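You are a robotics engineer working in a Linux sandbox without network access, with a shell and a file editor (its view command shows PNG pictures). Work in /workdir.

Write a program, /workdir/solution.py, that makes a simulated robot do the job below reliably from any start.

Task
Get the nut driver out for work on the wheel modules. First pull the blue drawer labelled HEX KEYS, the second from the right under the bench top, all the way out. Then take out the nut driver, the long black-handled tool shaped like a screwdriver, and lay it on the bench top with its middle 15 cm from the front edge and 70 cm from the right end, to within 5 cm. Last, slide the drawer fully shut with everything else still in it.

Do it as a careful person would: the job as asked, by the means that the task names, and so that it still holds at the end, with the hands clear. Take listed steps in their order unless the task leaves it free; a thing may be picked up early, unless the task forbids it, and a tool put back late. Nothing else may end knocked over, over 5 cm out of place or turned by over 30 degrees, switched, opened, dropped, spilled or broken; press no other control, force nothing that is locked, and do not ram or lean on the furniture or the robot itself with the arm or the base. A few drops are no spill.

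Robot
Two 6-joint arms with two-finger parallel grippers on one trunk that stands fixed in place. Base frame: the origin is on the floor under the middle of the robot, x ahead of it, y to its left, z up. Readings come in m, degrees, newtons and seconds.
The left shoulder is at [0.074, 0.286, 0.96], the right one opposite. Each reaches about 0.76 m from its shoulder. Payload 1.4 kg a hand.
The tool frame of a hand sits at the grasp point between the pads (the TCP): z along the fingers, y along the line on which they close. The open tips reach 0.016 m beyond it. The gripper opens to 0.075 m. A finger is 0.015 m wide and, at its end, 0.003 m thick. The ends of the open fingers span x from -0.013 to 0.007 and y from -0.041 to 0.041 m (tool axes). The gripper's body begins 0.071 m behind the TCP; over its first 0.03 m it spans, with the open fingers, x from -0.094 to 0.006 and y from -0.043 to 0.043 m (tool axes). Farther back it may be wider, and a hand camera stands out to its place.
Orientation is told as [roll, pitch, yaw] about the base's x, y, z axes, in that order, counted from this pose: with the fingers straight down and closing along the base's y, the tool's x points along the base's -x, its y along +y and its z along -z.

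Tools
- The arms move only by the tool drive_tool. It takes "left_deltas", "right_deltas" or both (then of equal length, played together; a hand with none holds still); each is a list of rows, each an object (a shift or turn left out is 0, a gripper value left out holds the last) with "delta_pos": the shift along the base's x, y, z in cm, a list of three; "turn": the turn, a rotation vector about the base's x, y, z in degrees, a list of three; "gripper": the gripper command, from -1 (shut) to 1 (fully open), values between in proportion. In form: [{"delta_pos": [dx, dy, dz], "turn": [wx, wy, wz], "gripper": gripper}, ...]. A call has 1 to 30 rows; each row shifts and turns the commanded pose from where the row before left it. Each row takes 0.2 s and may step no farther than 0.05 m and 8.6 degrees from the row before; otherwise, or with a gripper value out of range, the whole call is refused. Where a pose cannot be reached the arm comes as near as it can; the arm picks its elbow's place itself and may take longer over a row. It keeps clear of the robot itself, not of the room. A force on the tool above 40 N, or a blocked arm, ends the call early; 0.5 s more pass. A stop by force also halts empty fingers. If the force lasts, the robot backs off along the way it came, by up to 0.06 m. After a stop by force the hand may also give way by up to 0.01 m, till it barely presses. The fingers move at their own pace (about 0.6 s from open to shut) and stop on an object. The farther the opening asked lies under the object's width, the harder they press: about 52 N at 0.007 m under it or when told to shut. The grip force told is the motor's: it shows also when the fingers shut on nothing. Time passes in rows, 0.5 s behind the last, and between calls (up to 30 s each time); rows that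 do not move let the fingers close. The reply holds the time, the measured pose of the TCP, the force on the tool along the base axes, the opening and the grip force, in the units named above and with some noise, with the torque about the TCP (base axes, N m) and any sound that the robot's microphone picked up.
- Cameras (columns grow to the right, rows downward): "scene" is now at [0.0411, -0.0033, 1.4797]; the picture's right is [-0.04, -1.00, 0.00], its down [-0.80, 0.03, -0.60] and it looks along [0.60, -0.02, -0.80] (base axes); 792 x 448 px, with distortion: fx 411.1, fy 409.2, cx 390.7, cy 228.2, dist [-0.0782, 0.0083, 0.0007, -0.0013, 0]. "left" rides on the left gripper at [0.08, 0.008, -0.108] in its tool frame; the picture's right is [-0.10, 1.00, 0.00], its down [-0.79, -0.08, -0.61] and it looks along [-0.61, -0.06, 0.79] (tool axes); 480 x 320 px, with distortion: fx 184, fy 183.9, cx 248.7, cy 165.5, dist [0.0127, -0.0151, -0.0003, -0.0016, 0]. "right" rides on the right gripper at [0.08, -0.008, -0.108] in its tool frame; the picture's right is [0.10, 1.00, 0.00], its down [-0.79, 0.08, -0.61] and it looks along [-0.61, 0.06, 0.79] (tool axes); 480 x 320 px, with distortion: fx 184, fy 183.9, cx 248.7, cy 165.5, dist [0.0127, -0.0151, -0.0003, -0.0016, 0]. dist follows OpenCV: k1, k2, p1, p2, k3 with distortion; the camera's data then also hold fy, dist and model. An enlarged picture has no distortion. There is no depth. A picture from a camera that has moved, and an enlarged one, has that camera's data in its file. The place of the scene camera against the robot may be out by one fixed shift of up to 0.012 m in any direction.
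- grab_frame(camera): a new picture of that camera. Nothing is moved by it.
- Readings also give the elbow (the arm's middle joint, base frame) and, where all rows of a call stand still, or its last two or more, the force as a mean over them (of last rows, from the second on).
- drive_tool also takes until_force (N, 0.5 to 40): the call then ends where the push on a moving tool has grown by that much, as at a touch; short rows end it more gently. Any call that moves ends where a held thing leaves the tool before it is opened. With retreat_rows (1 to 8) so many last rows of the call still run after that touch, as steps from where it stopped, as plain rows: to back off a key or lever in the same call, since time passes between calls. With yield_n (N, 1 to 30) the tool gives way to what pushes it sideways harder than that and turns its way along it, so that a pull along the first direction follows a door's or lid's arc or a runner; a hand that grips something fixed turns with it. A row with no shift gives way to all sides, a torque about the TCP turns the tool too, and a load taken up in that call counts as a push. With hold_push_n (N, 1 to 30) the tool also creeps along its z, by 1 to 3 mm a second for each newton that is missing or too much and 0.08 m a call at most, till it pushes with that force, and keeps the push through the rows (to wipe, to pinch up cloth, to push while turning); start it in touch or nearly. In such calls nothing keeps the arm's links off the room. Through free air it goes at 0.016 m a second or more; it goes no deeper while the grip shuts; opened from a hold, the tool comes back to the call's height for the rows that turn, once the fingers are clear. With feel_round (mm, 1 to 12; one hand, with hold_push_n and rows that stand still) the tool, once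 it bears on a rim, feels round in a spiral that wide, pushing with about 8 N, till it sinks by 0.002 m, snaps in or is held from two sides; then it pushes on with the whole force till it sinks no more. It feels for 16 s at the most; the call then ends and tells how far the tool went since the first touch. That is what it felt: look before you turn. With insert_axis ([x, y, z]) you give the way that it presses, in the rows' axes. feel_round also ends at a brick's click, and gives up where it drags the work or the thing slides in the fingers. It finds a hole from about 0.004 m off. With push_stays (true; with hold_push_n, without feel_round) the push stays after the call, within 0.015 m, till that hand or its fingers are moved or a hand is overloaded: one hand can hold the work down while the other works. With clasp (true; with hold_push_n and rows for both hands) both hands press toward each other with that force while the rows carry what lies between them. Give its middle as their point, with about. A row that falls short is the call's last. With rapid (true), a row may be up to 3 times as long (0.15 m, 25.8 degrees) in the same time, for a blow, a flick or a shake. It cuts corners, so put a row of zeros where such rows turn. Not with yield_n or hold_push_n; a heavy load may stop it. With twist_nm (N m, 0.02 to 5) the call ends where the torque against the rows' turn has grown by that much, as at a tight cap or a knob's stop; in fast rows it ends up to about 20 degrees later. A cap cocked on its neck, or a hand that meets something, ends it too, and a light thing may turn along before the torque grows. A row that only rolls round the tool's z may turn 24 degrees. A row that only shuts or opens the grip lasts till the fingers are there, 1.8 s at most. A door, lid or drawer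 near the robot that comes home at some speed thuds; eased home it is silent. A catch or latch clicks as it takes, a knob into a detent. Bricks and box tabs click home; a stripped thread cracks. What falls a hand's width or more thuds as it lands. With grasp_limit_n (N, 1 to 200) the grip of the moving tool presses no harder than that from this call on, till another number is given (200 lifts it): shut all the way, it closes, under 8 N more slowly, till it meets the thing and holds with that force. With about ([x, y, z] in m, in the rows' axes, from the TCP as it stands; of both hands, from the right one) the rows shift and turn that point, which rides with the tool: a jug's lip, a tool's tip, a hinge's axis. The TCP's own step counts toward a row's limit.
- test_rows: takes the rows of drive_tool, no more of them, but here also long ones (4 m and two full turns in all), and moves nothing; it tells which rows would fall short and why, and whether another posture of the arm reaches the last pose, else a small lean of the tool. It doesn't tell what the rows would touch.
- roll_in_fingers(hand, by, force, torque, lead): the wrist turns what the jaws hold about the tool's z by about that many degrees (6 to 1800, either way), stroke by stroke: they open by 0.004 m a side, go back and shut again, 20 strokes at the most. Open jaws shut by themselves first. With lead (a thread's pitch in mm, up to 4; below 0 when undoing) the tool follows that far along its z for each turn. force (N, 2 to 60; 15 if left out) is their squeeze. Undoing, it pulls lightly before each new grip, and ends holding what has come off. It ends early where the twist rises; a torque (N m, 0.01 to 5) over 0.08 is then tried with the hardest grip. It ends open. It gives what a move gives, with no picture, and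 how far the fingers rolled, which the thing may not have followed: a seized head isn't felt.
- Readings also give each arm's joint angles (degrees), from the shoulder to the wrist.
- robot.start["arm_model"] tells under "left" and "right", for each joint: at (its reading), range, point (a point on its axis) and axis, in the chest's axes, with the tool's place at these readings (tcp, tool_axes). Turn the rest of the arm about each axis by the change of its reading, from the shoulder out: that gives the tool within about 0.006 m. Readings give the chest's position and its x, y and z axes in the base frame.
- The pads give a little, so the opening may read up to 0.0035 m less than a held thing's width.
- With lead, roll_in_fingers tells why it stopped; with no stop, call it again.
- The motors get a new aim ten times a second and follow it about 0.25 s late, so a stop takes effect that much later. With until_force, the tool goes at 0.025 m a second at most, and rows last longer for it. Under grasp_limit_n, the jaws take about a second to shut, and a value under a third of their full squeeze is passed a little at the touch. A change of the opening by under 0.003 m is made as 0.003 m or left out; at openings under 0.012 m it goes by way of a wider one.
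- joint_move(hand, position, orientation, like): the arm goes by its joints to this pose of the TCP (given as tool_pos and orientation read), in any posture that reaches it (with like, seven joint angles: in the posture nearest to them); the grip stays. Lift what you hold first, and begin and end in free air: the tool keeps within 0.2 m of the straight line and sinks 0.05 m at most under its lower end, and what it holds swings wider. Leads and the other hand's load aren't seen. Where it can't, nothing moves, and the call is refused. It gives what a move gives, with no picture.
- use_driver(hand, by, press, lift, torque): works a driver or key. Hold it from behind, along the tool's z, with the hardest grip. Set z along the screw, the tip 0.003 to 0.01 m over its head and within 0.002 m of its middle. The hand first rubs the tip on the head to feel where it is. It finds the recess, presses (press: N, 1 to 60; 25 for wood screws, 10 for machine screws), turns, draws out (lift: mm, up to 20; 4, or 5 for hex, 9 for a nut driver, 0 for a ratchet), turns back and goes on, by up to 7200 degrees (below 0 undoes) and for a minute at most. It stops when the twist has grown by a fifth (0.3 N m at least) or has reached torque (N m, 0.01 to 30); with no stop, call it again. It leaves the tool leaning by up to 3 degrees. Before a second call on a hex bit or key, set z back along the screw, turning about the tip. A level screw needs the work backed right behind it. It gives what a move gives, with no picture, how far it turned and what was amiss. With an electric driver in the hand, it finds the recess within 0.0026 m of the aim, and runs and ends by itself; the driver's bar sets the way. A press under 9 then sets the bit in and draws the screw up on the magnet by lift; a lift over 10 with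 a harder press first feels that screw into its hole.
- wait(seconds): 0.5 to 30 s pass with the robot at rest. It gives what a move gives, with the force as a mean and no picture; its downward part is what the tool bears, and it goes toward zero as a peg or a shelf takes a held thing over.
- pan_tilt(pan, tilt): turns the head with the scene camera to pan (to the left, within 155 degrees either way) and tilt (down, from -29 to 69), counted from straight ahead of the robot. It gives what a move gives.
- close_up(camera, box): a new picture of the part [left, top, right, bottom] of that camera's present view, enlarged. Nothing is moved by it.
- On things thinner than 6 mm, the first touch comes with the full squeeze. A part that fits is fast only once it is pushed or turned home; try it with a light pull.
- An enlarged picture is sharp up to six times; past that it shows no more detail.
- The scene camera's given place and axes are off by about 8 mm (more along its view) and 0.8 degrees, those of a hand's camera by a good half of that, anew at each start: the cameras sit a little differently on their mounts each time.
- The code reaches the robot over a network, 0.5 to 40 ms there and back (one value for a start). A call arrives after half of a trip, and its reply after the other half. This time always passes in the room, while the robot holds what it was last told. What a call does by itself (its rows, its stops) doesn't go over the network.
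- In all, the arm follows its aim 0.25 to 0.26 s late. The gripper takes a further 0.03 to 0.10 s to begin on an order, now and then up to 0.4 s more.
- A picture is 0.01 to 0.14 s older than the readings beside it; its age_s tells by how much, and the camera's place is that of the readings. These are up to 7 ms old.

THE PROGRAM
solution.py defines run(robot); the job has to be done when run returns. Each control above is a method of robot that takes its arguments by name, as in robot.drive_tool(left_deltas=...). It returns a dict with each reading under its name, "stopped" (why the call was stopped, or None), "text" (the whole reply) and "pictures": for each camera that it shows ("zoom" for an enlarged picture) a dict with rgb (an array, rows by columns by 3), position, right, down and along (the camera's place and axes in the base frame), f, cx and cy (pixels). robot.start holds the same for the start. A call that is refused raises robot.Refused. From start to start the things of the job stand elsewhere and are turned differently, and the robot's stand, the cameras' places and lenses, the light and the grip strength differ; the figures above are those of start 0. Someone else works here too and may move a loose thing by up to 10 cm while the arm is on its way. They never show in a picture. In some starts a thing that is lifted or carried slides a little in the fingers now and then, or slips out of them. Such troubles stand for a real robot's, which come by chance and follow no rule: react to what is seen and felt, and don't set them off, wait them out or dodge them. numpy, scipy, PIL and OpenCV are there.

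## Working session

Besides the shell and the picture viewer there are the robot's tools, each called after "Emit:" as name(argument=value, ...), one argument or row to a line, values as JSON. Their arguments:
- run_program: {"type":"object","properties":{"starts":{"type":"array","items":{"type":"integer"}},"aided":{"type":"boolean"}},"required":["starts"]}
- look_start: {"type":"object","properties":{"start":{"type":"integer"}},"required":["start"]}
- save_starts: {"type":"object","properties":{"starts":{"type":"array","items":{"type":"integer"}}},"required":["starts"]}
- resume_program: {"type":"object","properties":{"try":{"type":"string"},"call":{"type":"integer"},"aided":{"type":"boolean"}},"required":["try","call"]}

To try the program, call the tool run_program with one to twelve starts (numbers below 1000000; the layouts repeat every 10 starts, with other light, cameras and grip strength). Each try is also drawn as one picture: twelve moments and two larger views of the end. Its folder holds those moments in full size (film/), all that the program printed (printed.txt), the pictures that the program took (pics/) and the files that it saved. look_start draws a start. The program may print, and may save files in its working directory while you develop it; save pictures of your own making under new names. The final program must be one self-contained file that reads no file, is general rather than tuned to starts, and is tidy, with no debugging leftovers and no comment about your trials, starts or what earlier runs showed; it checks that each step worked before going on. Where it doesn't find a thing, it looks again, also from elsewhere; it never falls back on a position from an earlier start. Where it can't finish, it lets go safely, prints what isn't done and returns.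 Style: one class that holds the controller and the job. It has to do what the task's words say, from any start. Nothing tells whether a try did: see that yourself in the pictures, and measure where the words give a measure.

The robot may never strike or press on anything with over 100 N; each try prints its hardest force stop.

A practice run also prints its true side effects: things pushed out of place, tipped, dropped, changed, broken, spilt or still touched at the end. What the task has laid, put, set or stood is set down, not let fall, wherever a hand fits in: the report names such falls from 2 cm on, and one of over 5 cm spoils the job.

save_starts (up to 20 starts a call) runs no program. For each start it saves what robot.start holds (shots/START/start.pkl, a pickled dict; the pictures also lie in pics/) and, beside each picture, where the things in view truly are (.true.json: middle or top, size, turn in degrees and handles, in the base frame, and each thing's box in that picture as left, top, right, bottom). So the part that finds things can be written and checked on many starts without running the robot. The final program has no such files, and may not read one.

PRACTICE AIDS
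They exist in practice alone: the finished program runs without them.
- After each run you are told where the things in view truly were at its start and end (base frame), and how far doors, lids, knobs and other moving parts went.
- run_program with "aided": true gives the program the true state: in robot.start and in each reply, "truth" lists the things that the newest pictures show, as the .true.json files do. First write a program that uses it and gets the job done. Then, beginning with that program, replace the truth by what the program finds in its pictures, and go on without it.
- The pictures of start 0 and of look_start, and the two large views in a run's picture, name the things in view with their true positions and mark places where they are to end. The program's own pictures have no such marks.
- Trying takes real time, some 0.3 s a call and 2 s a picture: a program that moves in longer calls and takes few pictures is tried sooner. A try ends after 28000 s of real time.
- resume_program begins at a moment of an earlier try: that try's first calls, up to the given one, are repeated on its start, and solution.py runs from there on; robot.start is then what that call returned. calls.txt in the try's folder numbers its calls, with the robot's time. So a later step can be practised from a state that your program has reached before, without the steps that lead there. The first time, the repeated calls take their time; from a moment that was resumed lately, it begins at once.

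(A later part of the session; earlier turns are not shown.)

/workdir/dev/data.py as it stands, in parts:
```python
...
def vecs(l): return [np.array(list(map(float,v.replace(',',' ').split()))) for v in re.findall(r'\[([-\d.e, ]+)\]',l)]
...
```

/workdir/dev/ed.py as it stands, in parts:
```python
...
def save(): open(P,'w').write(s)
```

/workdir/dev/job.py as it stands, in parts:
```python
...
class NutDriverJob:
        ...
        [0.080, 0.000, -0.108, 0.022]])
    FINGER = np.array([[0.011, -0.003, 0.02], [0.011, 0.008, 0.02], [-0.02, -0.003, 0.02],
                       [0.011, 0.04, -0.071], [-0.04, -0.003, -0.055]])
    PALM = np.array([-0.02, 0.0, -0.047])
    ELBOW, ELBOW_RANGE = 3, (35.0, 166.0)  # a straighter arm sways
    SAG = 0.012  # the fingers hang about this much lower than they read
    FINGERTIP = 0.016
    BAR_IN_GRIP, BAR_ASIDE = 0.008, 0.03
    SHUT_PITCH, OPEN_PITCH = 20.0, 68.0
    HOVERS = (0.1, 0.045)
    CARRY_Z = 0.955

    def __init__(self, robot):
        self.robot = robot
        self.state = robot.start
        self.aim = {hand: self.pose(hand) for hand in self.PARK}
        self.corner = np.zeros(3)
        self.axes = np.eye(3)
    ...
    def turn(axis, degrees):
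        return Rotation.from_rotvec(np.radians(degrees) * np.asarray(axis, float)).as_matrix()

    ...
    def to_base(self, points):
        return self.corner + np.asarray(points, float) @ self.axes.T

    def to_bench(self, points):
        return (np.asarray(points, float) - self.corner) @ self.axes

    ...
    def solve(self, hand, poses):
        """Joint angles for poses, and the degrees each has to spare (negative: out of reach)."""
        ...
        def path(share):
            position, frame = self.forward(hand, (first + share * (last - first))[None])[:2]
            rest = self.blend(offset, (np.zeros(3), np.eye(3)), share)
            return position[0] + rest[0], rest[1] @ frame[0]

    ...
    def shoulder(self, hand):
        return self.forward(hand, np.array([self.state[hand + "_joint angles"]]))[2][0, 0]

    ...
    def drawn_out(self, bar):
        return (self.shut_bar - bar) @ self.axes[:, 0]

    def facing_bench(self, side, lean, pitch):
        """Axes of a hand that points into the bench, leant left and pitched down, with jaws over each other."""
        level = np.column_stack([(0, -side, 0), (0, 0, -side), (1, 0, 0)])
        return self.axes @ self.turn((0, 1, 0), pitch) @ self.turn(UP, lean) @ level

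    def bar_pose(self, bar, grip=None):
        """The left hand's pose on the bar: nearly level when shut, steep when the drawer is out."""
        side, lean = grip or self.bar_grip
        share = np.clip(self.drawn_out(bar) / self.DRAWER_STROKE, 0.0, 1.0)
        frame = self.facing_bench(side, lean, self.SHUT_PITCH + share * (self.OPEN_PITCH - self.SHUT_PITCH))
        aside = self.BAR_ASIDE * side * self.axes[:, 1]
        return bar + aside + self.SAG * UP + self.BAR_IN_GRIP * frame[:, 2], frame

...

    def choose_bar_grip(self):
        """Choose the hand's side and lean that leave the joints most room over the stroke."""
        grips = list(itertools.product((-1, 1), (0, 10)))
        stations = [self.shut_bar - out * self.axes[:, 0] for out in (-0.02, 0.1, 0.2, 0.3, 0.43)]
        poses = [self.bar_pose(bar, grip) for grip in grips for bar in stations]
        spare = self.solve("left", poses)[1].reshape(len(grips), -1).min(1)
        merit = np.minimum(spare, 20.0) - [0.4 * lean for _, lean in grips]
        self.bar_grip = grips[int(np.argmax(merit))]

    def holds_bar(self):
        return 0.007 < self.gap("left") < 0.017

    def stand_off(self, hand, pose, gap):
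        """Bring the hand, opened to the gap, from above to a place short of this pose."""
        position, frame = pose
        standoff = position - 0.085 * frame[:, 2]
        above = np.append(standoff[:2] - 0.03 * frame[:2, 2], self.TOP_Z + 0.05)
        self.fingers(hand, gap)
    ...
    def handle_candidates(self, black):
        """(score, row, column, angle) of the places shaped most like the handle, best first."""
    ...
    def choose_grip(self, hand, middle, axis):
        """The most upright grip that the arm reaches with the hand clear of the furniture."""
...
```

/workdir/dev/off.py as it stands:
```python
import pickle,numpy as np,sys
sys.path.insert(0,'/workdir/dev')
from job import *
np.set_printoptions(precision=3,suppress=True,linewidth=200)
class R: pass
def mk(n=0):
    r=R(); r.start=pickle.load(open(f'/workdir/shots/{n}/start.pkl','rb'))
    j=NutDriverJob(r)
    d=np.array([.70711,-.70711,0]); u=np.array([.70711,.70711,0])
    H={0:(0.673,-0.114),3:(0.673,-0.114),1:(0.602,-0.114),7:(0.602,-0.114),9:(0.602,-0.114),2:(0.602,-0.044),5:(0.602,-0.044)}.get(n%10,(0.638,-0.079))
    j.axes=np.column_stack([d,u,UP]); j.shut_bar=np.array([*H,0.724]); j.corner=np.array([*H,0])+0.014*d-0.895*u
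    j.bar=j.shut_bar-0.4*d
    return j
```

```bash
cd /workdir; grep -H '^grip' runs/01[67]_start*/log.txt | sed 's/runs.01._start//; s/.log.txt:grip//' | tr '\n' ' '; echo; cat > /tmp/t.py <<'E'
import sys; sys.path.insert(0,'/workdir/dev')
import off,itertools,numpy as np
for n in (7,5,4,0):
    j=off.mk(n); print('layout',n)
    for pitch in (68,74):
        j.OPEN_PITCH=pitch; row=[]
        for g in itertools.product((-1,1),(0,10)):
            p,f=j.bar_pose(j.bar,g)
            q,s=j.solve('left',[(p-b*f[:,2],f) for b in (0,0.035,0.06,0.085)])
            st=[j.shut_bar-o*j.axes[:,0] for o in (-0.02,0.1,0.2,0.3,0.43)]
            q2,s2=j.solve('left',[j.bar_pose(b,g) for b in st])
            row.append('%s elbow %.0f/%.0f spare %.0f(%d)'%(g,q[0,3],q[:,3].max(),s2.min(),s2.argmin()))
        print('  ',pitch,' | '.join(row))
print(j.robot.start['arm_model']['left']['range'])
E
python3 /tmp/t.py; grep -l "robot's body" runs/*/log.txt; grep -E '#5[1-6] t' runs/017_start47/log.txt | cut -c1-140
```

```text
21 (1, 10) 22 (1, 0) 23 (-1, 0) 25 (1, 0) 26 (-1, 0) 28 (1, 10) 30 (-1, 0) 31 (1, 0) 33 (-1, 0) 34 (-1, 0) 37 (1, 0) 39 (1, 10) 40 (-1, 0) 47 (-1, 0) 
layout 7
   68 (-1, 0) elbow 155/159 spare 4(4) | (-1, 10) elbow 154/158 spare 5(4) | (1, 0) elbow 141/144 spare 4(0) | (1, 10) elbow 147/152 spare 13(4)
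   74 (-1, 0) elbow 150/152 spare 9(4) | (-1, 10) elbow 149/151 spare 10(4) | (1, 0) elbow 136/138 spare 4(0) | (1, 10) elbow 142/145 spare 15(0)
layout 5
   68 (-1, 0) elbow 164/166 spare -4(4) | (-1, 10) elbow 165/170 spare -6(4) | (1, 0) elbow 140/141 spare 22(4) | (1, 10) elbow 148/152 spare 14(4)
   74 (-1, 0) elbow 159/160 spare 1(4) | (-1, 10) elbow 161/163 spare -1(4) | (1, 0) elbow 136/137 spare 25(0) | (1, 10) elbow 144/147 spare 17(4)
layout 4
   68 (-1, 0) elbow 153/156 spare 7(4) | (-1, 10) elbow 154/159 spare 5(4) | (1, 0) elbow 132/134 spare -24(0) | (1, 10) elbow 139/144 spare 2(0)
   74 (-1, 0) elbow 148/149 spare 10(4) | (-1, 10) elbow 149/152 spare 10(4) | (1, 0) elbow 128/129 spare -24(0) | (1, 10) elbow 135/138 spare 2(0)
layout 0
   68 (-1, 0) elbow 141/146 spare -36(0) | (-1, 10) elbow 142/148 spare -53(0) | (1, 0) elbow 123/126 spare -56(0) | (1, 10) elbow 130/136 spare -61(0)
   74 (-1, 0) elbow 136/138 spare -36(0) | (-1, 10) elbow 137/140 spare -53(0) | (1, 0) elbow 118/120 spare -56(0) | (1, 10) elbow 124/128 spare -61(0)
[[-148.0, 173.0], [-88.0, 118.0], [0.0, 0.0], [2.0, 175.0], [-88.0, 88.0], [2.0, 178.0], [-118.0, 118.0]]
runs/017_start47/log.txt
      #51 t63.9 l n2 [0.2969, 0.1423, 0.7213] [25.9, 0.0, -134.7] F [12.4, -9.5, -17.2] g 0.011 q [ 42  30   0 159 -34  89 -93]
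      #52 t65.2 l n4 [0.2994, 0.1403, 0.7215] [26.3, 0.0, -134.7] F [2.5, 0.4, 0.3] g 0.011 q [ 42  30   0 158 -35  89 -93]
      #53 t66.2 l n1 [0.2994, 0.1402, 0.7215] [26.3, 0.0, -134.7] F [1.1, -0.2, -0.5] g 0.04 q [ 42  30   0 158 -35  89 -93]
      #54 t67.9 l n6 [0.2806, 0.1577, 0.7762] [26.0, 0.0, -134.6] F [1.3, -2.2, -2.1] g 0.04 q [ 42   6   0 163 -16  89 -93]
      #55 t69.0 l n10 [0.2781, 0.1603, 0.7829] [25.6, 0.0, -134.6] F [0.8, 0.1, -3.1] g 0.04 q [ 42   3   0 163 -12  89 -93]
      #56 t75.3 l n28 [0.2209, 0.4484, 1.0198] [11.2, -11.2, -1.8] F [-1.0, -0.2, -3.8] g 0.04 q [-34 -18   0 110  72  93 -35]
```

```bash
cd /workdir; cat > /tmp/e.py <<'E'
import sys; sys.path.insert(0,'dev'); from ed import rep,cut,save
rep("    SHUT_PITCH, OPEN_PITCH = 20.0, 68.0\n","    SHUT_PITCH, OPEN_PITCHES = 20, (68, 71, 74)\n")
rep('''        side, lean = grip or self.bar_grip
        share = np.clip(self.drawn_out(bar) / self.DRAWER_STROKE, 0.0, 1.0)
        frame = self.facing_bench(side, lean, self.SHUT_PITCH + share * (self.OPEN_PITCH - self.SHUT_PITCH))
''','''        side, lean, open_pitch = grip or self.bar_grip
        pitch = np.interp(self.drawn_out(bar), (0.0, 0.9 * self.DRAWER_STROKE), (self.SHUT_PITCH, open_pitch))
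        frame = self.facing_bench(side, lean, pitch)
''')
cut("    def choose_bar_grip(","    def holds_bar(",'''    def choose_bar_grip(self):
        """Choose the hand's side and lean that leave the joints most room over the stroke.

        At the open drawer the hand stands as steep as it takes to keep it off its own shoulder.
        """
        grips = list(itertools.product((-1, 1), (0, 10), self.OPEN_PITCHES[:1]))
        stations = [self.shut_bar - out * self.axes[:, 0] for out in (-0.02, 0.1, 0.2, 0.3, 0.43)]
        poses = [self.bar_pose(bar, grip) for grip in grips for bar in stations]
        spare = self.solve("left", poses)[1].reshape(len(grips), -1).min(1)
        side, lean, _ = grips[int(np.argmax(np.minimum(spare, 20.0) - [0.4 * grip[1] for grip in grips]))]
        for open_pitch in self.OPEN_PITCHES:
            self.bar_grip = (side, lean, open_pitch)
            position, frame = self.bar_pose(stations[-1])
            if self.solve("left", [(position - 0.06 * frame[:, 2], frame)])[1][0] > 3.0:
                return

''')
save()
E
python3 /tmp/e.py; cat > /tmp/t.py <<'E'
import sys; sys.path.insert(0,'/workdir/dev')
import off,itertools,numpy as np
for n in (7,5,4,0):
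    j=off.mk(n); b=j.shut_bar.copy(); row=[]
    for dd in (-0.015,0,0.015):
        j.shut_bar=b+dd*j.axes[:,0]; j.choose_bar_grip(); p,f=j.bar_pose(j.shut_bar-0.4*j.axes[:,0])
        row.append((j.bar_grip,round(j.solve('left',[(p-b*f[:,2],f) for b in (0,0.035,0.06,0.085)])[0][:,3].max())))
    print(n,row)
E
python3 /tmp/t.py
```

```text
7 [((1, 0, 68), 146), ((1, 10, 68), 152), ((-1, 0, 68), 156)]
5 [((1, 0, 68), 143), ((1, 0, 68), 141), ((1, 0, 68), 140)]
4 [((1, 10, 68), 147), ((-1, 0, 68), 156), ((-1, 0, 68), 153)]
0 [((-1, 0, 68), 149), ((-1, 0, 68), 146), ((-1, 0, 68), 143)]
```

```bash
cd /workdir; sed -i 's/frame)\])\[1\]\[0\] > 3.0:/frame)])[1][0] > 5.0:/' dev/job.py; python3 /tmp/t.py; cat dev/job.py dev/hook.py > solution.py
```

```text
7 [((1, 0, 68), 146), ((1, 10, 68), 152), ((-1, 0, 71), 152)]
5 [((1, 0, 68), 143), ((1, 0, 68), 141), ((1, 0, 68), 140)]
4 [((1, 10, 68), 147), ((-1, 0, 71), 153), ((-1, 0, 68), 153)]
0 [((-1, 0, 68), 149), ((-1, 0, 68), 146), ((-1, 0, 68), 143)]
```

```bash
cd /workdir; grep -E '#1(49|5[0-9]) t' runs/017_start30/log.txt | cut -c7-125; echo; python3 - <<'E'
import glob,re,sys
sys.path.insert(0,'dev')
from data import vecs
for f in sorted(glob.glob('runs/01[67]_start*/log.txt')):
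    drv={}; out=[]
    for l in open(f):
        m=re.match(r' +#(\d+) t\S+ r ',l)
        if m: drv[int(m[1])]=vecs(l)[0]
        m=re.match(r'\.*feel\(right,\[-0. -0. -1.\].* -> (\w+)  \[#(\d+)',l)
        if m: out.append(round(float(drv[int(m[2])][2]),3))
    print(f.split('start')[1][:2],out,end='; ')
E
```

```text
#149 t206.1 r n7 [0.4608, 0.0494, 0.7403] [8.4, 0.7, -35.2] F [12.0, 8.5, -4.1] g 0.0318 q [36 71  0 49 52 87 71]
#150 t208.9 r n11 [0.4611, 0.0504, 0.9392] [23.3, -3.1, -35.6] F [-0.3, 0.5, -2.6] g 0.0318 q [35 42  0 59 55 85 71]
#151 t213.1 r n18 [0.6218, -0.3077, 0.9488] [28.5, 0.1, -89.3] F [-9.9, 2.0, -4.7] g 0.0318 q [-6 43  0 60 49 87 84]
#152 t215.0 r n7 [0.6455, -0.3102, 0.9098] [28.6, 0.1, -89.4] F [-6.3, 0.8, -1.3] g 0.0318 q [-6 50  0 56 46 87 84]
#153 t216.1 r n2 [0.6481, -0.3108, 0.909] [29.1, 0.2, -89.5] F [7.5, -0.7, 1.0] g 0.0318 q [-6 50  0 56 45 87 84]
#154 t217.0 r n2 [0.6475, -0.3105, 0.9041] [28.9, 0.2, -89.5] F [2.2, -0.3, 1.0] g 0.0318 q [-6 50  0 57 44 87 84]
#155 t217.9 r n2 [0.6486, -0.3107, 0.9042] [29.2, 0.1, -89.5] F [0.4, -0.8, -0.8] g 0.0318 q [-6 50  0 57 44 87 84]
#156 t218.8 r n2 [0.649, -0.3101, 0.9027] [29.3, 0.1, -89.5] F [0.5, 0.6, 1.6] g 0.0318 q [-6 50  0 57 43 87 84]
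#157 t219.6 r n1 [0.6457, -0.3094, 0.9006] [28.4, 0.3, -89.4] F [-8.1, 1.4, -2.4] g 0.0318 q [-6 50  0 57 44 87 84]
#158 t220.5 r n1 [0.6474, -0.3096, 0.9015] [28.8, 0.2, -89.4] F [-0.6, -0.9, 0.2] g 0.0699 q [-6 50  0 57 44 87 84]
#159 t222.0 r n5 [0.6286, -0.3091, 0.9459] [28.8, 0.2, -89.6] F [6.8, -0.8, 0.3] g 0.0699 q [-6 44  0 58 49 87 84]

21 [0.88]; 22 [0.877, 0.884]; 23 [0.878]; 25 [0.896]; 26 [0.884]; 28 [0.892]; 30 [0.903]; 31 [0.879]; 33 [0.877]; 34 [0.886]; 37 [0.887]; 39 [0.88]; 40 [0.893]; 47 [0.881]; 
```

```bash
cd /workdir; python3 - <<'E'
import ast,re
s=open('dev/job.py').read(); t=ast.parse(s)
c=[n for n in t.body if isinstance(n,ast.ClassDef)][0]
names=[n.name for n in c.body if isinstance(n,ast.FunctionDef)]
for n in c.body:
    if isinstance(n,ast.Assign):
        for x in ast.walk(n.targets[0]):
            if isinstance(x,ast.Name): names.append(x.id)
print('unused',[n for n in names if not re.search(r'self\.%s\b'%n,s)])
for f in c.body:
    if isinstance(f,ast.FunctionDef):
        st={x.id for x in ast.walk(f) if isinstance(x,ast.Name) and isinstance(x.ctx,ast.Store)}|{a.arg for a in f.args.args}
        ld={x.id for x in ast.walk(f) if isinstance(x,ast.Name) and isinstance(x.ctx,ast.Load)}
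        if st-ld-{'_'}: print(f.name,st-ld-{'_'})
print(len(s.split('\n')),max(map(len,s.split('\n'))))
E
sed -n '/def survey_surface/,/def handle_candidates/p;/def drivers_in/,/def goal/p;/def sight_handle/,/def in_place/p' dev/job.py
```

```text
unused ['__init__', 'run']
handle_candidates {'self'}
933 115
    def survey_surface(self, picture, centre, half_x, half_y):
        """A view from above at the centre's height: its points, black plastic, and all that is not wood."""
        xs, ys = np.arange(-half_x, half_x, 0.002), np.arange(-half_y, half_y, 0.002)
        points = self.grid(centre, self.axes[:, 0], xs, self.axes[:, 1], ys)
        colours, seen = self.sample(picture, points)
        red, green, blue = np.moveaxis(colours, 2, 0)
        tint, light, warmth = red - blue, colours.mean(2), np.exp(red) - np.exp(blue)
        wood = seen & (tint > 0.3) & (red - green < 0.5)
        if wood.sum() < 500:
            return points, np.zeros(seen.shape, bool), np.ones(seen.shape, bool)
        wood_tint = np.median(tint[wood])
        black = (seen & (warmth < 0.3 * np.percentile(warmth[wood], 90)) & (tint < 0.8 * wood_tint)
                 & (light < np.percentile(light[wood], 75) - 0.4))
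        local = cv2.medianBlur(np.uint8(np.clip(light * 45, 0, 255)), 21) / 45.0
        odd = (np.abs(tint - wood_tint) > 0.25) | (np.abs(light - local) > 0.25)
        return points, black, seen & odd

    def handle_candidates(self, black):
    def drivers_in(self, area, from_hand):
        """(score up to 2, handle's middle, axis toward the socket) of all that looks like the driver there."""
        centre, half_x, half_y = area
        picture = (self.look_from_hand(centre) if from_hand
                   else self.close_look(centre, np.hypot(half_x, half_y) + 0.03))
        points, black, other = self.survey_surface(picture, centre, half_x + 0.15, half_y + 0.15)
        finds = []
        for score, row, column, angle in self.handle_candidates(black):
            middle, axis = self.fit_handle(points, black, row, column, angle)
            outside = (np.abs((middle - centre) @ self.axes[:, :2]) > (half_x, half_y)).any()
            if outside or (not from_hand and self.hidden_by_arm(picture["position"], middle)):
                continue
            shaft, side = max((self.shaft_evidence(points, other, middle, side * axis), side) for side in (1, -1))
            if score + shaft > 1.45:
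                finds.append((score + shaft, middle, side * axis))
        return finds

    def find_driver(self, *areas):
        """The handle's middle, the axis toward the socket and whether the head saw it; None if not found.

        The head looks first, and the hand's camera as long as there is doubt.
        """
        best_score, best = 0.0, None
        for from_hand, area in itertools.product((False, True), areas):
            for score, middle, axis in self.drivers_in(area, from_hand):
                if score > best_score:
                    best_score, best = score, (middle, axis, not from_hand)
            if best_score > 1.75:
                break
        return best

    def goal(self):
    def sight_handle(self, hand, middle, axis, grip):
        """Come down over the handle and find it with the hand's camera; None if it is not there.

        The hand leans otherwise than it reads, which displaces a sighting in proportion to its
        height. Two sightings are therefore extrapolated to the handle's own level.
        """
        sightings = []
        for height, tolerance in zip(self.HOVERS, (0.06, 0.025)):
            position, frame = self.driver_pose(middle, axis, *grip)
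            hover = position - height * frame[:, 2]
            if not sightings:
                above = np.append(hover[:2], max(hover[2] + 0.03, self.CARRY_Z))
                self.swing(hand, self.within_reach(hand, above, frame))
            if not self.move(hand, (hover, frame)):
                return None
            seen = self.handle_below(hand, middle + self.SAG * UP, axis, tolerance)
            if seen is None:
                return None
            middle, axis = seen[0] - self.SAG * UP, seen[1]
            sightings.append(middle)
        high, low = self.HOVERS
        return middle + (middle - sightings[0]) * low / (high - low), axis

    def pick(self, hand, middle, axis, grip):
        """Grip the handle. Its middle and its axis as the arm then reads them, or None."""
        self.fingers(hand, 0.075)
        seen = self.sight_handle(hand, middle, axis, grip)
        if seen is None:
            return None
        middle, axis = seen
        position, frame = self.driver_pose(middle, axis, *grip)
        self.fingers(hand, 0.054)
        self.steer(hand, (position - 0.022 * frame[:, 2], frame), 0.05)
        self.feel(hand, frame[:, 2], 0.05)
        if (position - self.pose(hand)[0]) @ frame[:, 2] < 0.028:  # else a finger stands on something
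            self.fingers(hand, 0.0)
            if self.holds_driver(hand):
                self.missed_places.clear()
                return seen
        self.missed_places.append(grip[0])
        return None

    def carry(self, hand, middle, axis, pose):
        """Lift the held driver clear of the bench's edge and set it down. False if that failed."""
        self.shift(hand, 0.05 * UP, 0.06)
        ends = self.to_bench([middle + self.BUTT * axis, middle + self.TIP * axis])
        overhang = ends[:, 0].max() + 0.04
        if middle[2] < self.TOP_UNDER_Z and overhang > 0 and self.holds_driver(hand):
            self.shift(hand, -overhang * self.axes[:, 0])
        low, frame = pose[0] + 0.02 * UP, pose[1]
        for step in (lambda: self.rise(hand), lambda: self.swing(hand, (low - 0.05 * frame[:, 2], frame), 0.18),
                     lambda: self.move(hand, (low, frame), 0.06), lambda: self.feel(hand, -UP, 0.07)):
            if not (self.holds_driver(hand) and step()):
                return False
        self.relax(hand)
        return self.holds_driver(hand)

    def let_go(self, hand):
        """Lower whatever is still held until it rests, then open and draw the hand away."""
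        if self.squeezing(hand) and self.gap(hand) > 0.003:
            self.feel(hand, -UP, 0.3, 0.005)
            self.relax(hand)
        self.release(hand)

    def release(self, hand):
        self.fingers(hand, 0.07 if self.pose(hand)[0][2] > self.TOP_Z else 0.054)
        self.shift(hand, -0.045 * self.aim[hand][1][:, 2] + 0.012 * UP)
        self.park(hand)

    def fetch(self, middle, axis, seen_by_head):
        """One go at bringing the driver to its place. True if it was set down there."""
        hand = "right"
        grip = self.choose_grip(hand, middle, axis)
        laying = grip and self.choose_laying(hand, grip, axis)
        if not laying:
            raise RuntimeError("the nut driver or its place is out of reach")
        gripped = self.pick(hand, middle, axis, grip)
        if gripped:
            if seen_by_head and np.linalg.norm(gripped[0] - middle) < 0.03:
                self.arm_offset = gripped[0] - middle
            position, frame = self.pose(hand)
            place = (position + 0.006 * frame[:, 2] - gripped[0]) @ gripped[1]
            new_axis, roll = laying
            new_middle = self.goal() + self.arm_offset - self.MIDDLE * new_axis
            if self.carry(hand, *gripped, self.driver_pose(new_middle, new_axis, place, *grip[1:3], roll)):
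                self.release(hand)
                return True
        self.let_go(hand)
        return False

    def bring_to_place(self, driver, areas):
        """Fetch the driver until it has been set down and is seen to lie in its place."""
        layings = 0
        for _ in range(14):
            if driver is None:
                raise RuntimeError("the nut driver was not found")
            set_down = self.fetch(*driver)
            layings += set_down
            driver = self.find_driver(*areas)
            if set_down and self.in_place(driver, 0.03 if layings < 3 else 0.042):
                return
        raise RuntimeError("the nut driver could not be laid in its place")

    def in_place(self, driver, tolerance):
```

```bash
cd /workdir; cat > /tmp/t.py <<'E'
import sys; sys.path.insert(0,'/workdir/dev')
import off,itertools,numpy as np,cv2
from multiprocessing import Pool
def f(a):
    n,x,y=a; j=off.mk(n); s=''
    for h in range(0,360,45):
        ax=j.turn(off.UP,h)@j.axes[:,0]; m=j.to_base((x,y,0.704)); tip=j.to_bench(m+0.174*ax); b=j.to_bench(m-0.055*ax)
        if not all(-0.335<p[0]<0.09 and 0.665<p[1]<1.125 for p in (tip,b)): s+=' '; continue
        s+='o' if j.choose_grip('right',m,ax) else 'X'
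    return s
for n in (0,5):
    print('layout',n)
    xs=(-0.28,-0.18,-0.1,-0.06,-0.03,0.0); ys=(0.7,0.76,0.87,0.97)
    R=Pool(2).map(f,[(n,x,y) for x in xs for y in ys])
    for i,x in enumerate(xs): print('%5.2f'%x,'|'.join(R[i*4:i*4+4]))
E
OMP_NUM_THREADS=1 timeout 560 python3 /tmp/t.py
```

```text
layout 0
-0.28         | oo     | oo   oo| o    Xo
-0.18 X       |oooo    |oooo ooo|oo o oXo
-0.10 X   X   |ooooo   |oooooooo|oo ooXXo
-0.06     X   | oooo   | ooooooo| X ooXXo
-0.03     X   |  ooo   |  oooXo |   XoXX 
 0.00     X   |  XoX   |  XoXXX |   XXXX 
layout 5
-0.28         | oo     | oo   oo| o    Xo
-0.18 X       |oooo    |oooo ooo|oo o oXo
-0.10 X   X   |ooooo   |oooooooo|oo oooXo
-0.06     X   | oooo   | ooooooo| o ooXXo
-0.03     X   |  ooo   |  ooooo |   XoXX 
 0.00     X   |  XoX   |  XoXXX |   XXXX 
```

```bash
cd /workdir; python3 - <<'E'
import sys; sys.path.insert(0,'dev'); from ed import rep,cut,save
rep("    def handle_candidates(self, black):","    @staticmethod\n    def handle_candidates(black):")
save()
E
cp dev/job.py solution.py; python3 -c "import solution"; md5sum solution.py
cat > dev/err.py <<'E'
import sys,re,glob,math
G={0:(0.651,-0.368),3:(0.651,-0.368),1:(0.58,-0.368),7:(0.58,-0.368),9:(0.58,-0.368),2:(0.58,-0.298),5:(0.58,-0.298)}
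for a in sys.argv[1:]:
    n,x,y=a.split(','); g=G.get(int(n)%10,(0.615,-0.332)); print(n,'%.1f cm'%(100*math.hypot(float(x)-g[0],float(y)-g[1])),end='; ')
E
```

```text
762111c83c1257de2b1ef9cb9b66c401  solution.py
```

Emit:
run_program(
  starts=[100,101,102,103,104,105,106,107,108,109],
  aided=false,
)

```text
start 100: the program ran to its end; ended at 300 s after 216 calls; force stops 0; side effects: none; picture: runs/018_start100/film.png
truly, at the start (base frame, m): hex key drawer middle [0.849, -0.29, 0.71], slid to 0.0 (shut 0.0, open 0.4); workbench right end top [0.46, -0.629, 0.86], turned -135.0 degrees; flanged bearing middle [0.516, -0.7, 0.864], turned -55.0 degrees; flanged bearing middle [0.495, -0.742, 0.864], turned -35.0 degrees; spur gear middle [0.583, -0.654, 0.866], turned 173.0 degrees; wiring drawer middle [0.471, -0.668, 0.71], slid to 0.0 (shut 0.0, open 0.4); square tube middle [0.446, -0.848, 0.873], turned -133.0 degrees
truly, at the end (base frame, m): hex key drawer middle [0.849, -0.29, 0.71], slid to -0.0 (shut 0.0, open 0.4); nut driver middle [0.644, -0.366, 0.875], turned 59.0 degrees; flanged bearing middle [0.516, -0.7, 0.864], turned -55.0 degrees; flanged bearing middle [0.495, -0.742, 0.864], turned -35.0 degrees; spur gear middle [0.583, -0.654, 0.866], turned 173.0 degrees; wiring drawer middle [0.471, -0.668, 0.71], slid to 0.0 (shut 0.0, open 0.4); square tube middle [0.446, -0.848, 0.873], turned -133.0 degrees
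truly, parts that move: hex key drawer slides from 0 (shut) to 400 (open) mm: 0 at the start, 0 to 400 on the way, -0 at the end; wiring drawer slides from 0 (shut) to 400 (open) mm: 0 at the start, 0 to 0 on the way, 0 at the end
Done: the nut driver lies in its place and the drawer is shut.

start 101: the program ran to its end; ended at 308 s after 248 calls; force stops 0; side effects: none; picture: runs/018_start101/film.png
truly, at the start (base frame, m): hex key drawer middle [0.778, -0.29, 0.71], slid to 0.0 (shut 0.0, open 0.4); workbench right end top [0.389, -0.629, 0.86], turned -135.0 degrees
truly, at the end (base frame, m): hex key drawer middle [0.778, -0.29, 0.71], slid to -0.0 (shut 0.0, open 0.4); nut driver middle [0.584, -0.378, 0.875], turned -134.0 degrees; workbench right end top [0.389, -0.629, 0.86], turned -135.0 degrees; flanged bearing middle [0.446, -0.7, 0.864], turned -55.0 degrees; flanged bearing middle [0.424, -0.742, 0.864], turned -35.0 degrees; spur gear middle [0.513, -0.654, 0.866], turned 173.0 degrees; wiring drawer middle [0.4, -0.668, 0.71], slid to 0.0 (shut 0.0, open 0.4); big spur gear middle [0.594, -0.601, 0.866], turned 9.0 degrees; square tube middle [0.375, -0.848, 0.873], turned -133.0 degrees; wash tub middle [0.516, -0.792, 0.895], turned -135.0 degrees
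truly, parts that move: hex key drawer slides from 0 (shut) to 400 (open) mm: 0 at the start, 0 to 400 on the way, -0 at the end; wiring drawer slides from 0 (shut) to 400 (open) mm: 0 at the start, 0 to 0 on the way, 0 at the end; module four wheel turns from 0 (shut) to 360 (open) degrees: -0 at the start, -0 to -0 on the way, -0 at the end; module four steering fork turns from 0 (shut) to 360 (open) degrees: 42 at the start, 42 to 42 on the way, 42 at the end
Done: the nut driver lies in its place and the drawer is shut.

start 102: the program ran to its end; ended at 263 s after 207 calls; force stops 0; side effects: none; picture: runs/018_start102/film.png
truly, at the start (base frame, m): hex key drawer middle [0.778, -0.219, 0.71], slid to 0.0 (shut 0.0, open 0.4); workbench right end top [0.389, -0.559, 0.86], turned -135.0 degrees; flanged bearing middle [0.446, -0.629, 0.864], turned -55.0 degrees; flanged bearing middle [0.424, -0.672, 0.864], turned -35.0 degrees; spur gear middle [0.513, -0.583, 0.866], turned 173.0 degrees; square tube middle [0.375, -0.778, 0.873], turned -133.0 degrees; wiring drawer middle [0.4, -0.598, 0.71], slid to 0.0 (shut 0.0, open 0.4); big spur gear middle [0.594, -0.53, 0.866], turned 9.0 degrees; wash tub middle [0.516, -0.721, 0.895], turned -135.0 degrees; grease brush middle [0.64, -0.584, 0.864], turned -132.0 degrees
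truly, at the end (base frame, m): hex key drawer middle [0.778, -0.219, 0.71], slid to -0.0 (shut 0.0, open 0.4); nut driver middle [0.585, -0.296, 0.875], turned 89.0 degrees; workbench right end top [0.389, -0.559, 0.86], turned -135.0 degrees; flanged bearing middle [0.446, -0.629, 0.864], turned -55.0 degrees; flanged bearing middle [0.424, -0.672, 0.864], turned -35.0 degrees; spur gear middle [0.513, -0.583, 0.866], turned 173.0 degrees; square tube middle [0.375, -0.778, 0.873], turned -133.0 degrees; wiring drawer middle [0.4, -0.598, 0.71], slid to 0.0 (shut 0.0, open 0.4); big spur gear middle [0.594, -0.53, 0.866], turned 9.0 degrees; wash tub middle [0.516, -0.721, 0.895], turned -135.0 degrees; grease brush middle [0.64, -0.584, 0.864], turned -132.0 degrees
truly, parts that move: hex key drawer slides from 0 (shut) to 400 (open) mm: 0 at the start, 0 to 400 on the way, -0 at the end; wiring drawer slides from 0 (shut) to 400 (open) mm: 0 at the start, 0 to 0 on the way, 0 at the end; module four wheel turns from 0 (shut) to 360 (open) degrees: -0 at the start, -0 to -0 on the way, -0 at the end; module four steering fork turns from 0 (shut) to 360 (open) degrees: 42 at the start, 42 to 42 on the way, 42 at the end; vice jaw slides from -43 (shut) to 32 (open) mm: 0 at the start, 0 to 0 on the way, 0 at the end
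Done: the nut driver lies in its place and the drawer is shut.

start 103: the program ran to its end; ended at 269 s after 204 calls; force stops 0; side effects: none; picture: runs/018_start103/film.png
truly, at the start (base frame, m): hex key drawer middle [0.849, -0.29, 0.71], slid to 0.0 (shut 0.0, open 0.4); workbench right end top [0.46, -0.629, 0.86], turned -135.0 degrees
truly, at the end (base frame, m): hex key drawer middle [0.849, -0.29, 0.71], slid to -0.0 (shut 0.0, open 0.4); nut driver middle [0.652, -0.376, 0.875], turned 91.0 degrees; flanged bearing middle [0.516, -0.7, 0.864], turned -55.0 degrees; flanged bearing middle [0.495, -0.742, 0.864], turned -35.0 degrees; spur gear middle [0.583, -0.654, 0.866], turned 173.0 degrees; wiring drawer middle [0.471, -0.668, 0.71], slid to 0.0 (shut 0.0, open 0.4); square tube middle [0.446, -0.848, 0.873], turned -133.0 degrees
truly, parts that move: hex key drawer slides from 0 (shut) to 400 (open) mm: 0 at the start, 0 to 400 on the way, -0 at the end; wiring drawer slides from 0 (shut) to 400 (open) mm: 0 at the start, 0 to 0 on the way, 0 at the end
Done: the nut driver lies in its place and the drawer is shut.

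start 104: the program ran to its end; ended at 313 s after 237 calls; force stops 0; side effects: none; picture: runs/018_start104/film.png
truly, at the start (base frame, m): hex key drawer middle [0.814, -0.255, 0.71], slid to 0.0 (shut 0.0, open 0.4); workbench right end top [0.424, -0.594, 0.86], turned -135.0 degrees; flanged bearing middle [0.481, -0.665, 0.864], turned -55.0 degrees; flanged bearing middle [0.46, -0.707, 0.864], turned -35.0 degrees; spur gear middle [0.548, -0.619, 0.866], turned 173.0 degrees; wiring drawer middle [0.435, -0.633, 0.71], slid to 0.0 (shut 0.0, open 0.4); square tube middle [0.41, -0.813, 0.873], turned -133.0 degrees; big spur gear middle [0.629, -0.566, 0.866], turned 9.0 degrees; wash tub middle [0.552, -0.756, 0.895], turned -135.0 degrees
truly, at the end (base frame, m): hex key drawer middle [0.814, -0.255, 0.71], slid to -0.0 (shut 0.0, open 0.4); nut driver middle [0.611, -0.335, 0.875], turned 74.0 degrees; workbench right end top [0.424, -0.594, 0.86], turned -135.0 degrees; flanged bearing middle [0.481, -0.665, 0.864], turned -55.0 degrees; flanged bearing middle [0.46, -0.707, 0.864], turned -35.0 degrees; spur gear middle [0.548, -0.619, 0.866], turned 173.0 degrees; wiring drawer middle [0.435, -0.633, 0.71], slid to 0.0 (shut 0.0, open 0.4); square tube middle [0.41, -0.813, 0.873], turned -133.0 degrees; big spur gear middle [0.629, -0.566, 0.866], turned 9.0 degrees; red wire spool middle [0.495, -0.636, 0.714], turned -135.0 degrees; white wire spool middle [0.382, -0.749, 0.714], turned -135.0 degrees; wash tub middle [0.552, -0.756, 0.895], turned -135.0 degrees
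truly, parts that move: hex key drawer slides from 0 (shut) to 400 (open) mm: 0 at the start, 0 to 399.5 on the way, -0 at the end; wiring drawer slides from 0 (shut) to 400 (open) mm: 0 at the start, 0 to 0 on the way, 0 at the end
Done: the nut driver lies in its place and the drawer is shut.

start 105: the program ran to its end; ended at 321 s after 245 calls; force stops 0; side effects: none; picture: runs/018_start105/film.png
truly, at the start (base frame, m): hex key drawer middle [0.778, -0.219, 0.71], slid to 0.0 (shut 0.0, open 0.4); workbench right end top [0.389, -0.559, 0.86], turned -135.0 degrees; flanged bearing middle [0.446, -0.629, 0.864], turned -55.0 degrees; flanged bearing middle [0.424, -0.672, 0.864], turned -35.0 degrees; spur gear middle [0.513, -0.583, 0.866], turned 173.0 degrees; square tube middle [0.375, -0.778, 0.873], turned -133.0 degrees; wiring drawer middle [0.4, -0.598, 0.71], slid to 0.0 (shut 0.0, open 0.4); big spur gear middle [0.594, -0.53, 0.866], turned 9.0 degrees; insulating tape middle [0.453, -0.396, 0.698], turned -135.0 degrees; wash tub middle [0.516, -0.721, 0.895], turned -135.0 degrees; grease brush middle [0.64, -0.584, 0.864], turned -132.0 degrees
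truly, at the end (base frame, m): hex key drawer middle [0.778, -0.219, 0.71], slid to -0.0 (shut 0.0, open 0.4); nut driver middle [0.575, -0.277, 0.873], turned -87.0 degrees; workbench right end top [0.389, -0.559, 0.86], turned -135.0 degrees; flanged bearing middle [0.446, -0.629, 0.864], turned -55.0 degrees; flanged bearing middle [0.424, -0.672, 0.864], turned -35.0 degrees; spur gear middle [0.513, -0.583, 0.866], turned 173.0 degrees; square tube middle [0.375, -0.778, 0.873], turned -133.0 degrees; wiring drawer middle [0.4, -0.598, 0.71], slid to 0.0 (shut 0.0, open 0.4); big spur gear middle [0.594, -0.53, 0.866], turned 9.0 degrees; wash tub middle [0.516, -0.721, 0.895], turned -135.0 degrees; grease brush middle [0.64, -0.584, 0.864], turned -132.0 degrees
truly, parts that move: hex key drawer slides from 0 (shut) to 400 (open) mm: 0 at the start, 0 to 400 on the way, -0 at the end; wiring drawer slides from 0 (shut) to 400 (open) mm: 0 at the start, 0 to 0 on the way, 0 at the end; module four wheel turns from 0 (shut) to 360 (open) degrees: -0 at the start, -0 to -0 on the way, -0 at the end; module four steering fork turns from 0 (shut) to 360 (open) degrees: 42 at the start, 42 to 42 on the way, 42 at the end
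Done: the nut driver lies in its place and the drawer is shut.

start 106: the program ran to its end; ended at 240 s after 173 calls; force stops 0; side effects: none; picture: runs/018_start106/film.png
truly, at the start (base frame, m): hex key drawer middle [0.814, -0.255, 0.71], slid to 0.0 (shut 0.0, open 0.4); workbench right end top [0.424, -0.594, 0.86], turned -135.0 degrees; flanged bearing middle [0.481, -0.665, 0.864], turned -55.0 degrees; flanged bearing middle [0.46, -0.707, 0.864], turned -35.0 degrees; spur gear middle [0.548, -0.619, 0.866], turned 173.0 degrees; wiring drawer middle [0.435, -0.633, 0.71], slid to 0.0 (shut 0.0, open 0.4); square tube middle [0.41, -0.813, 0.873], turned -133.0 degrees; big spur gear middle [0.629, -0.566, 0.866], turned 9.0 degrees; wash tub middle [0.552, -0.756, 0.895], turned -135.0 degrees
truly, at the end (base frame, m): hex key drawer middle [0.814, -0.255, 0.71], slid to -0.0 (shut 0.0, open 0.4); nut driver middle [0.625, -0.353, 0.875], turned -90.0 degrees; flanged bearing middle [0.481, -0.665, 0.864], turned -55.0 degrees; flanged bearing middle [0.46, -0.707, 0.864], turned -35.0 degrees; spur gear middle [0.548, -0.619, 0.866], turned 173.0 degrees; wiring drawer middle [0.435, -0.633, 0.71], slid to 0.0 (shut 0.0, open 0.4); square tube middle [0.41, -0.813, 0.873], turned -133.0 degrees; big spur gear middle [0.629, -0.566, 0.866], turned 9.0 degrees; wash tub middle [0.552, -0.756, 0.895], turned -135.0 degrees
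truly, parts that move: hex key drawer slides from 0 (shut) to 400 (open) mm: 0 at the start, 0 to 400 on the way, -0 at the end; wiring drawer slides from 0 (shut) to 400 (open) mm: 0 at the start, 0 to 0 on the way, 0 at the end
Done: the nut driver lies in its place and the drawer is shut.

start 107: the program ran to its end; ended at 282 s after 221 calls; force stops 0; side effects: none; picture: runs/018_start107/film.png
truly, at the start (base frame, m): hex key drawer middle [0.778, -0.29, 0.71], slid to 0.0 (shut 0.0, open 0.4); workbench right end top [0.389, -0.629, 0.86], turned -135.0 degrees
truly, at the end (base frame, m): hex key drawer middle [0.778, -0.29, 0.71], slid to -0.0 (shut 0.0, open 0.4); nut driver middle [0.579, -0.389, 0.875], turned -89.0 degrees; workbench right end top [0.389, -0.629, 0.86], turned -135.0 degrees; flanged bearing middle [0.446, -0.7, 0.864], turned -55.0 degrees; spur gear middle [0.513, -0.654, 0.866], turned 173.0 degrees; flanged bearing middle [0.424, -0.742, 0.864], turned -35.0 degrees; wiring drawer middle [0.4, -0.668, 0.71], slid to 0.0 (shut 0.0, open 0.4); big spur gear middle [0.594, -0.601, 0.866], turned 9.0 degrees; square tube middle [0.375, -0.848, 0.873], turned -133.0 degrees; wash tub middle [0.516, -0.792, 0.895], turned -135.0 degrees
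truly, parts that move: hex key drawer slides from 0 (shut) to 400 (open) mm: 0 at the start, 0 to 400 on the way, -0 at the end; wiring drawer slides from 0 (shut) to 400 (open) mm: 0 at the start, 0 to 0 on the way, 0 at the end; module four wheel turns from 0 (shut) to 360 (open) degrees: -0 at the start, -0 to -0 on the way, -0 at the end; module four steering fork turns from 0 (shut) to 360 (open) degrees: 42 at the start, 42 to 42 on the way, 42 at the end
Done: the nut driver lies in its place and the drawer is shut.

start 108: the program ran to its end; ended at 292 s after 217 calls; force stops 0; side effects: none; picture: runs/018_start108/film.png
truly, at the start (base frame, m): hex key drawer middle [0.814, -0.255, 0.71], slid to 0.0 (shut 0.0, open 0.4); workbench right end top [0.424, -0.594, 0.86], turned -135.0 degrees
truly, at the end (base frame, m): hex key drawer middle [0.814, -0.255, 0.71], slid to -0.0 (shut 0.0, open 0.4); nut driver middle [0.613, -0.334, 0.875], turned -117.0 degrees; workbench right end top [0.424, -0.594, 0.86], turned -135.0 degrees; flanged bearing middle [0.481, -0.665, 0.864], turned -55.0 degrees; flanged bearing middle [0.46, -0.707, 0.864], turned -35.0 degrees; spur gear middle [0.548, -0.619, 0.866], turned 173.0 degrees; wiring drawer middle [0.435, -0.633, 0.71], slid to 0.0 (shut 0.0, open 0.4); square tube middle [0.41, -0.813, 0.873], turned -133.0 degrees; big spur gear middle [0.629, -0.566, 0.866], turned 9.0 degrees; wash tub middle [0.552, -0.756, 0.895], turned -135.0 degrees
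truly, parts that move: hex key drawer slides from 0 (shut) to 400 (open) mm: 0 at the start, 0 to 400 on the way, -0 at the end; wiring drawer slides from 0 (shut) to 400 (open) mm: 0 at the start, 0 to 0 on the way, 0 at the end
Done: the nut driver lies in its place and the drawer is shut.

start 109: the program ran to its end; ended at 332 s after 256 calls; force stops 0; side effects: none; picture: runs/018_start109/film.png
truly, at the start (base frame, m): hex key drawer middle [0.778, -0.29, 0.71], slid to 0.0 (shut 0.0, open 0.4); workbench right end top [0.389, -0.629, 0.86], turned -135.0 degrees; insulating tape middle [0.453, -0.467, 0.698], turned -135.0 degrees
truly, at the end (base frame, m): hex key drawer middle [0.778, -0.29, 0.71], slid to -0.0 (shut 0.0, open 0.4); nut driver middle [0.568, -0.381, 0.875], turned -89.0 degrees; workbench right end top [0.389, -0.629, 0.86], turned -135.0 degrees; flanged bearing middle [0.446, -0.7, 0.864], turned -55.0 degrees; flanged bearing middle [0.424, -0.742, 0.864], turned -35.0 degrees; spur gear middle [0.513, -0.654, 0.866], turned 173.0 degrees; wiring drawer middle [0.4, -0.668, 0.71], slid to 0.0 (shut 0.0, open 0.4); big spur gear middle [0.594, -0.601, 0.866], turned 9.0 degrees; square tube middle [0.375, -0.848, 0.873], turned -133.0 degrees; red wire spool middle [0.46, -0.672, 0.714], turned -135.0 degrees; wash tub middle [0.516, -0.792, 0.895], turned -135.0 degrees; white wire spool middle [0.347, -0.785, 0.714], turned -135.0 degrees; black wire spool middle [0.424, -0.749, 0.714], turned -135.0 degrees
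truly, parts that move: hex key drawer slides from 0 (shut) to 400 (open) mm: 0 at the start, 0 to 400 on the way, -0 at the end; wiring drawer slides from 0 (shut) to 400 (open) mm: 0 at the start, 0 to 0 on the way, 0 at the end
Done: the nut driver lies in its place and the drawer is shut.
```

```bash
cd /workdir; python3 dev/err.py 100,0.644,-0.366 101,0.584,-0.378 102,0.585,-0.296 103,0.652,-0.376 104,0.611,-0.335 105,0.575,-0.277 106,0.625,-0.353 107,0.579,-0.389 108,0.613,-0.334 109,0.568,-0.381; echo; ls runs/018_start100; head -c 600 runs/018_start105/calls.txt | head -3; for s in 100 101 102 103 104 105 106 107 108 109; do echo $s right $(ls runs/018_start$s/pics/*_right.png | wc -l) left $(ls runs/018_start$s/pics/*_left.png | wc -l) zoom $(ls runs/018_start$s/pics/*_zoom.png | wc -l); done; grep -rhi -E 'stop|thud|left the' runs/018_start1*/calls.txt | head
```

```text
100 0.7 cm; 101 1.1 cm; 102 0.5 cm; 103 0.8 cm; 104 0.5 cm; 105 2.2 cm; 106 2.3 cm; 107 2.1 cm; 108 0.3 cm; 109 1.8 cm; 
calls.txt
film
film.png
pics
printed.txt
solution.py
1 3.8 s drive_tool
2 5.2 s drive_tool
3 6.5 s pan_tilt
100 right 5 left 2 zoom 12
101 right 5 left 2 zoom 12
102 right 3 left 2 zoom 10
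103 right 3 left 2 zoom 10
104 right 3 left 3 zoom 11
105 right 7 left 2 zoom 16
106 right 3 left 2 zoom 10
107 right 3 left 3 zoom 13
108 right 5 left 2 zoom 12
109 right 5 left 3 zoom 15
```

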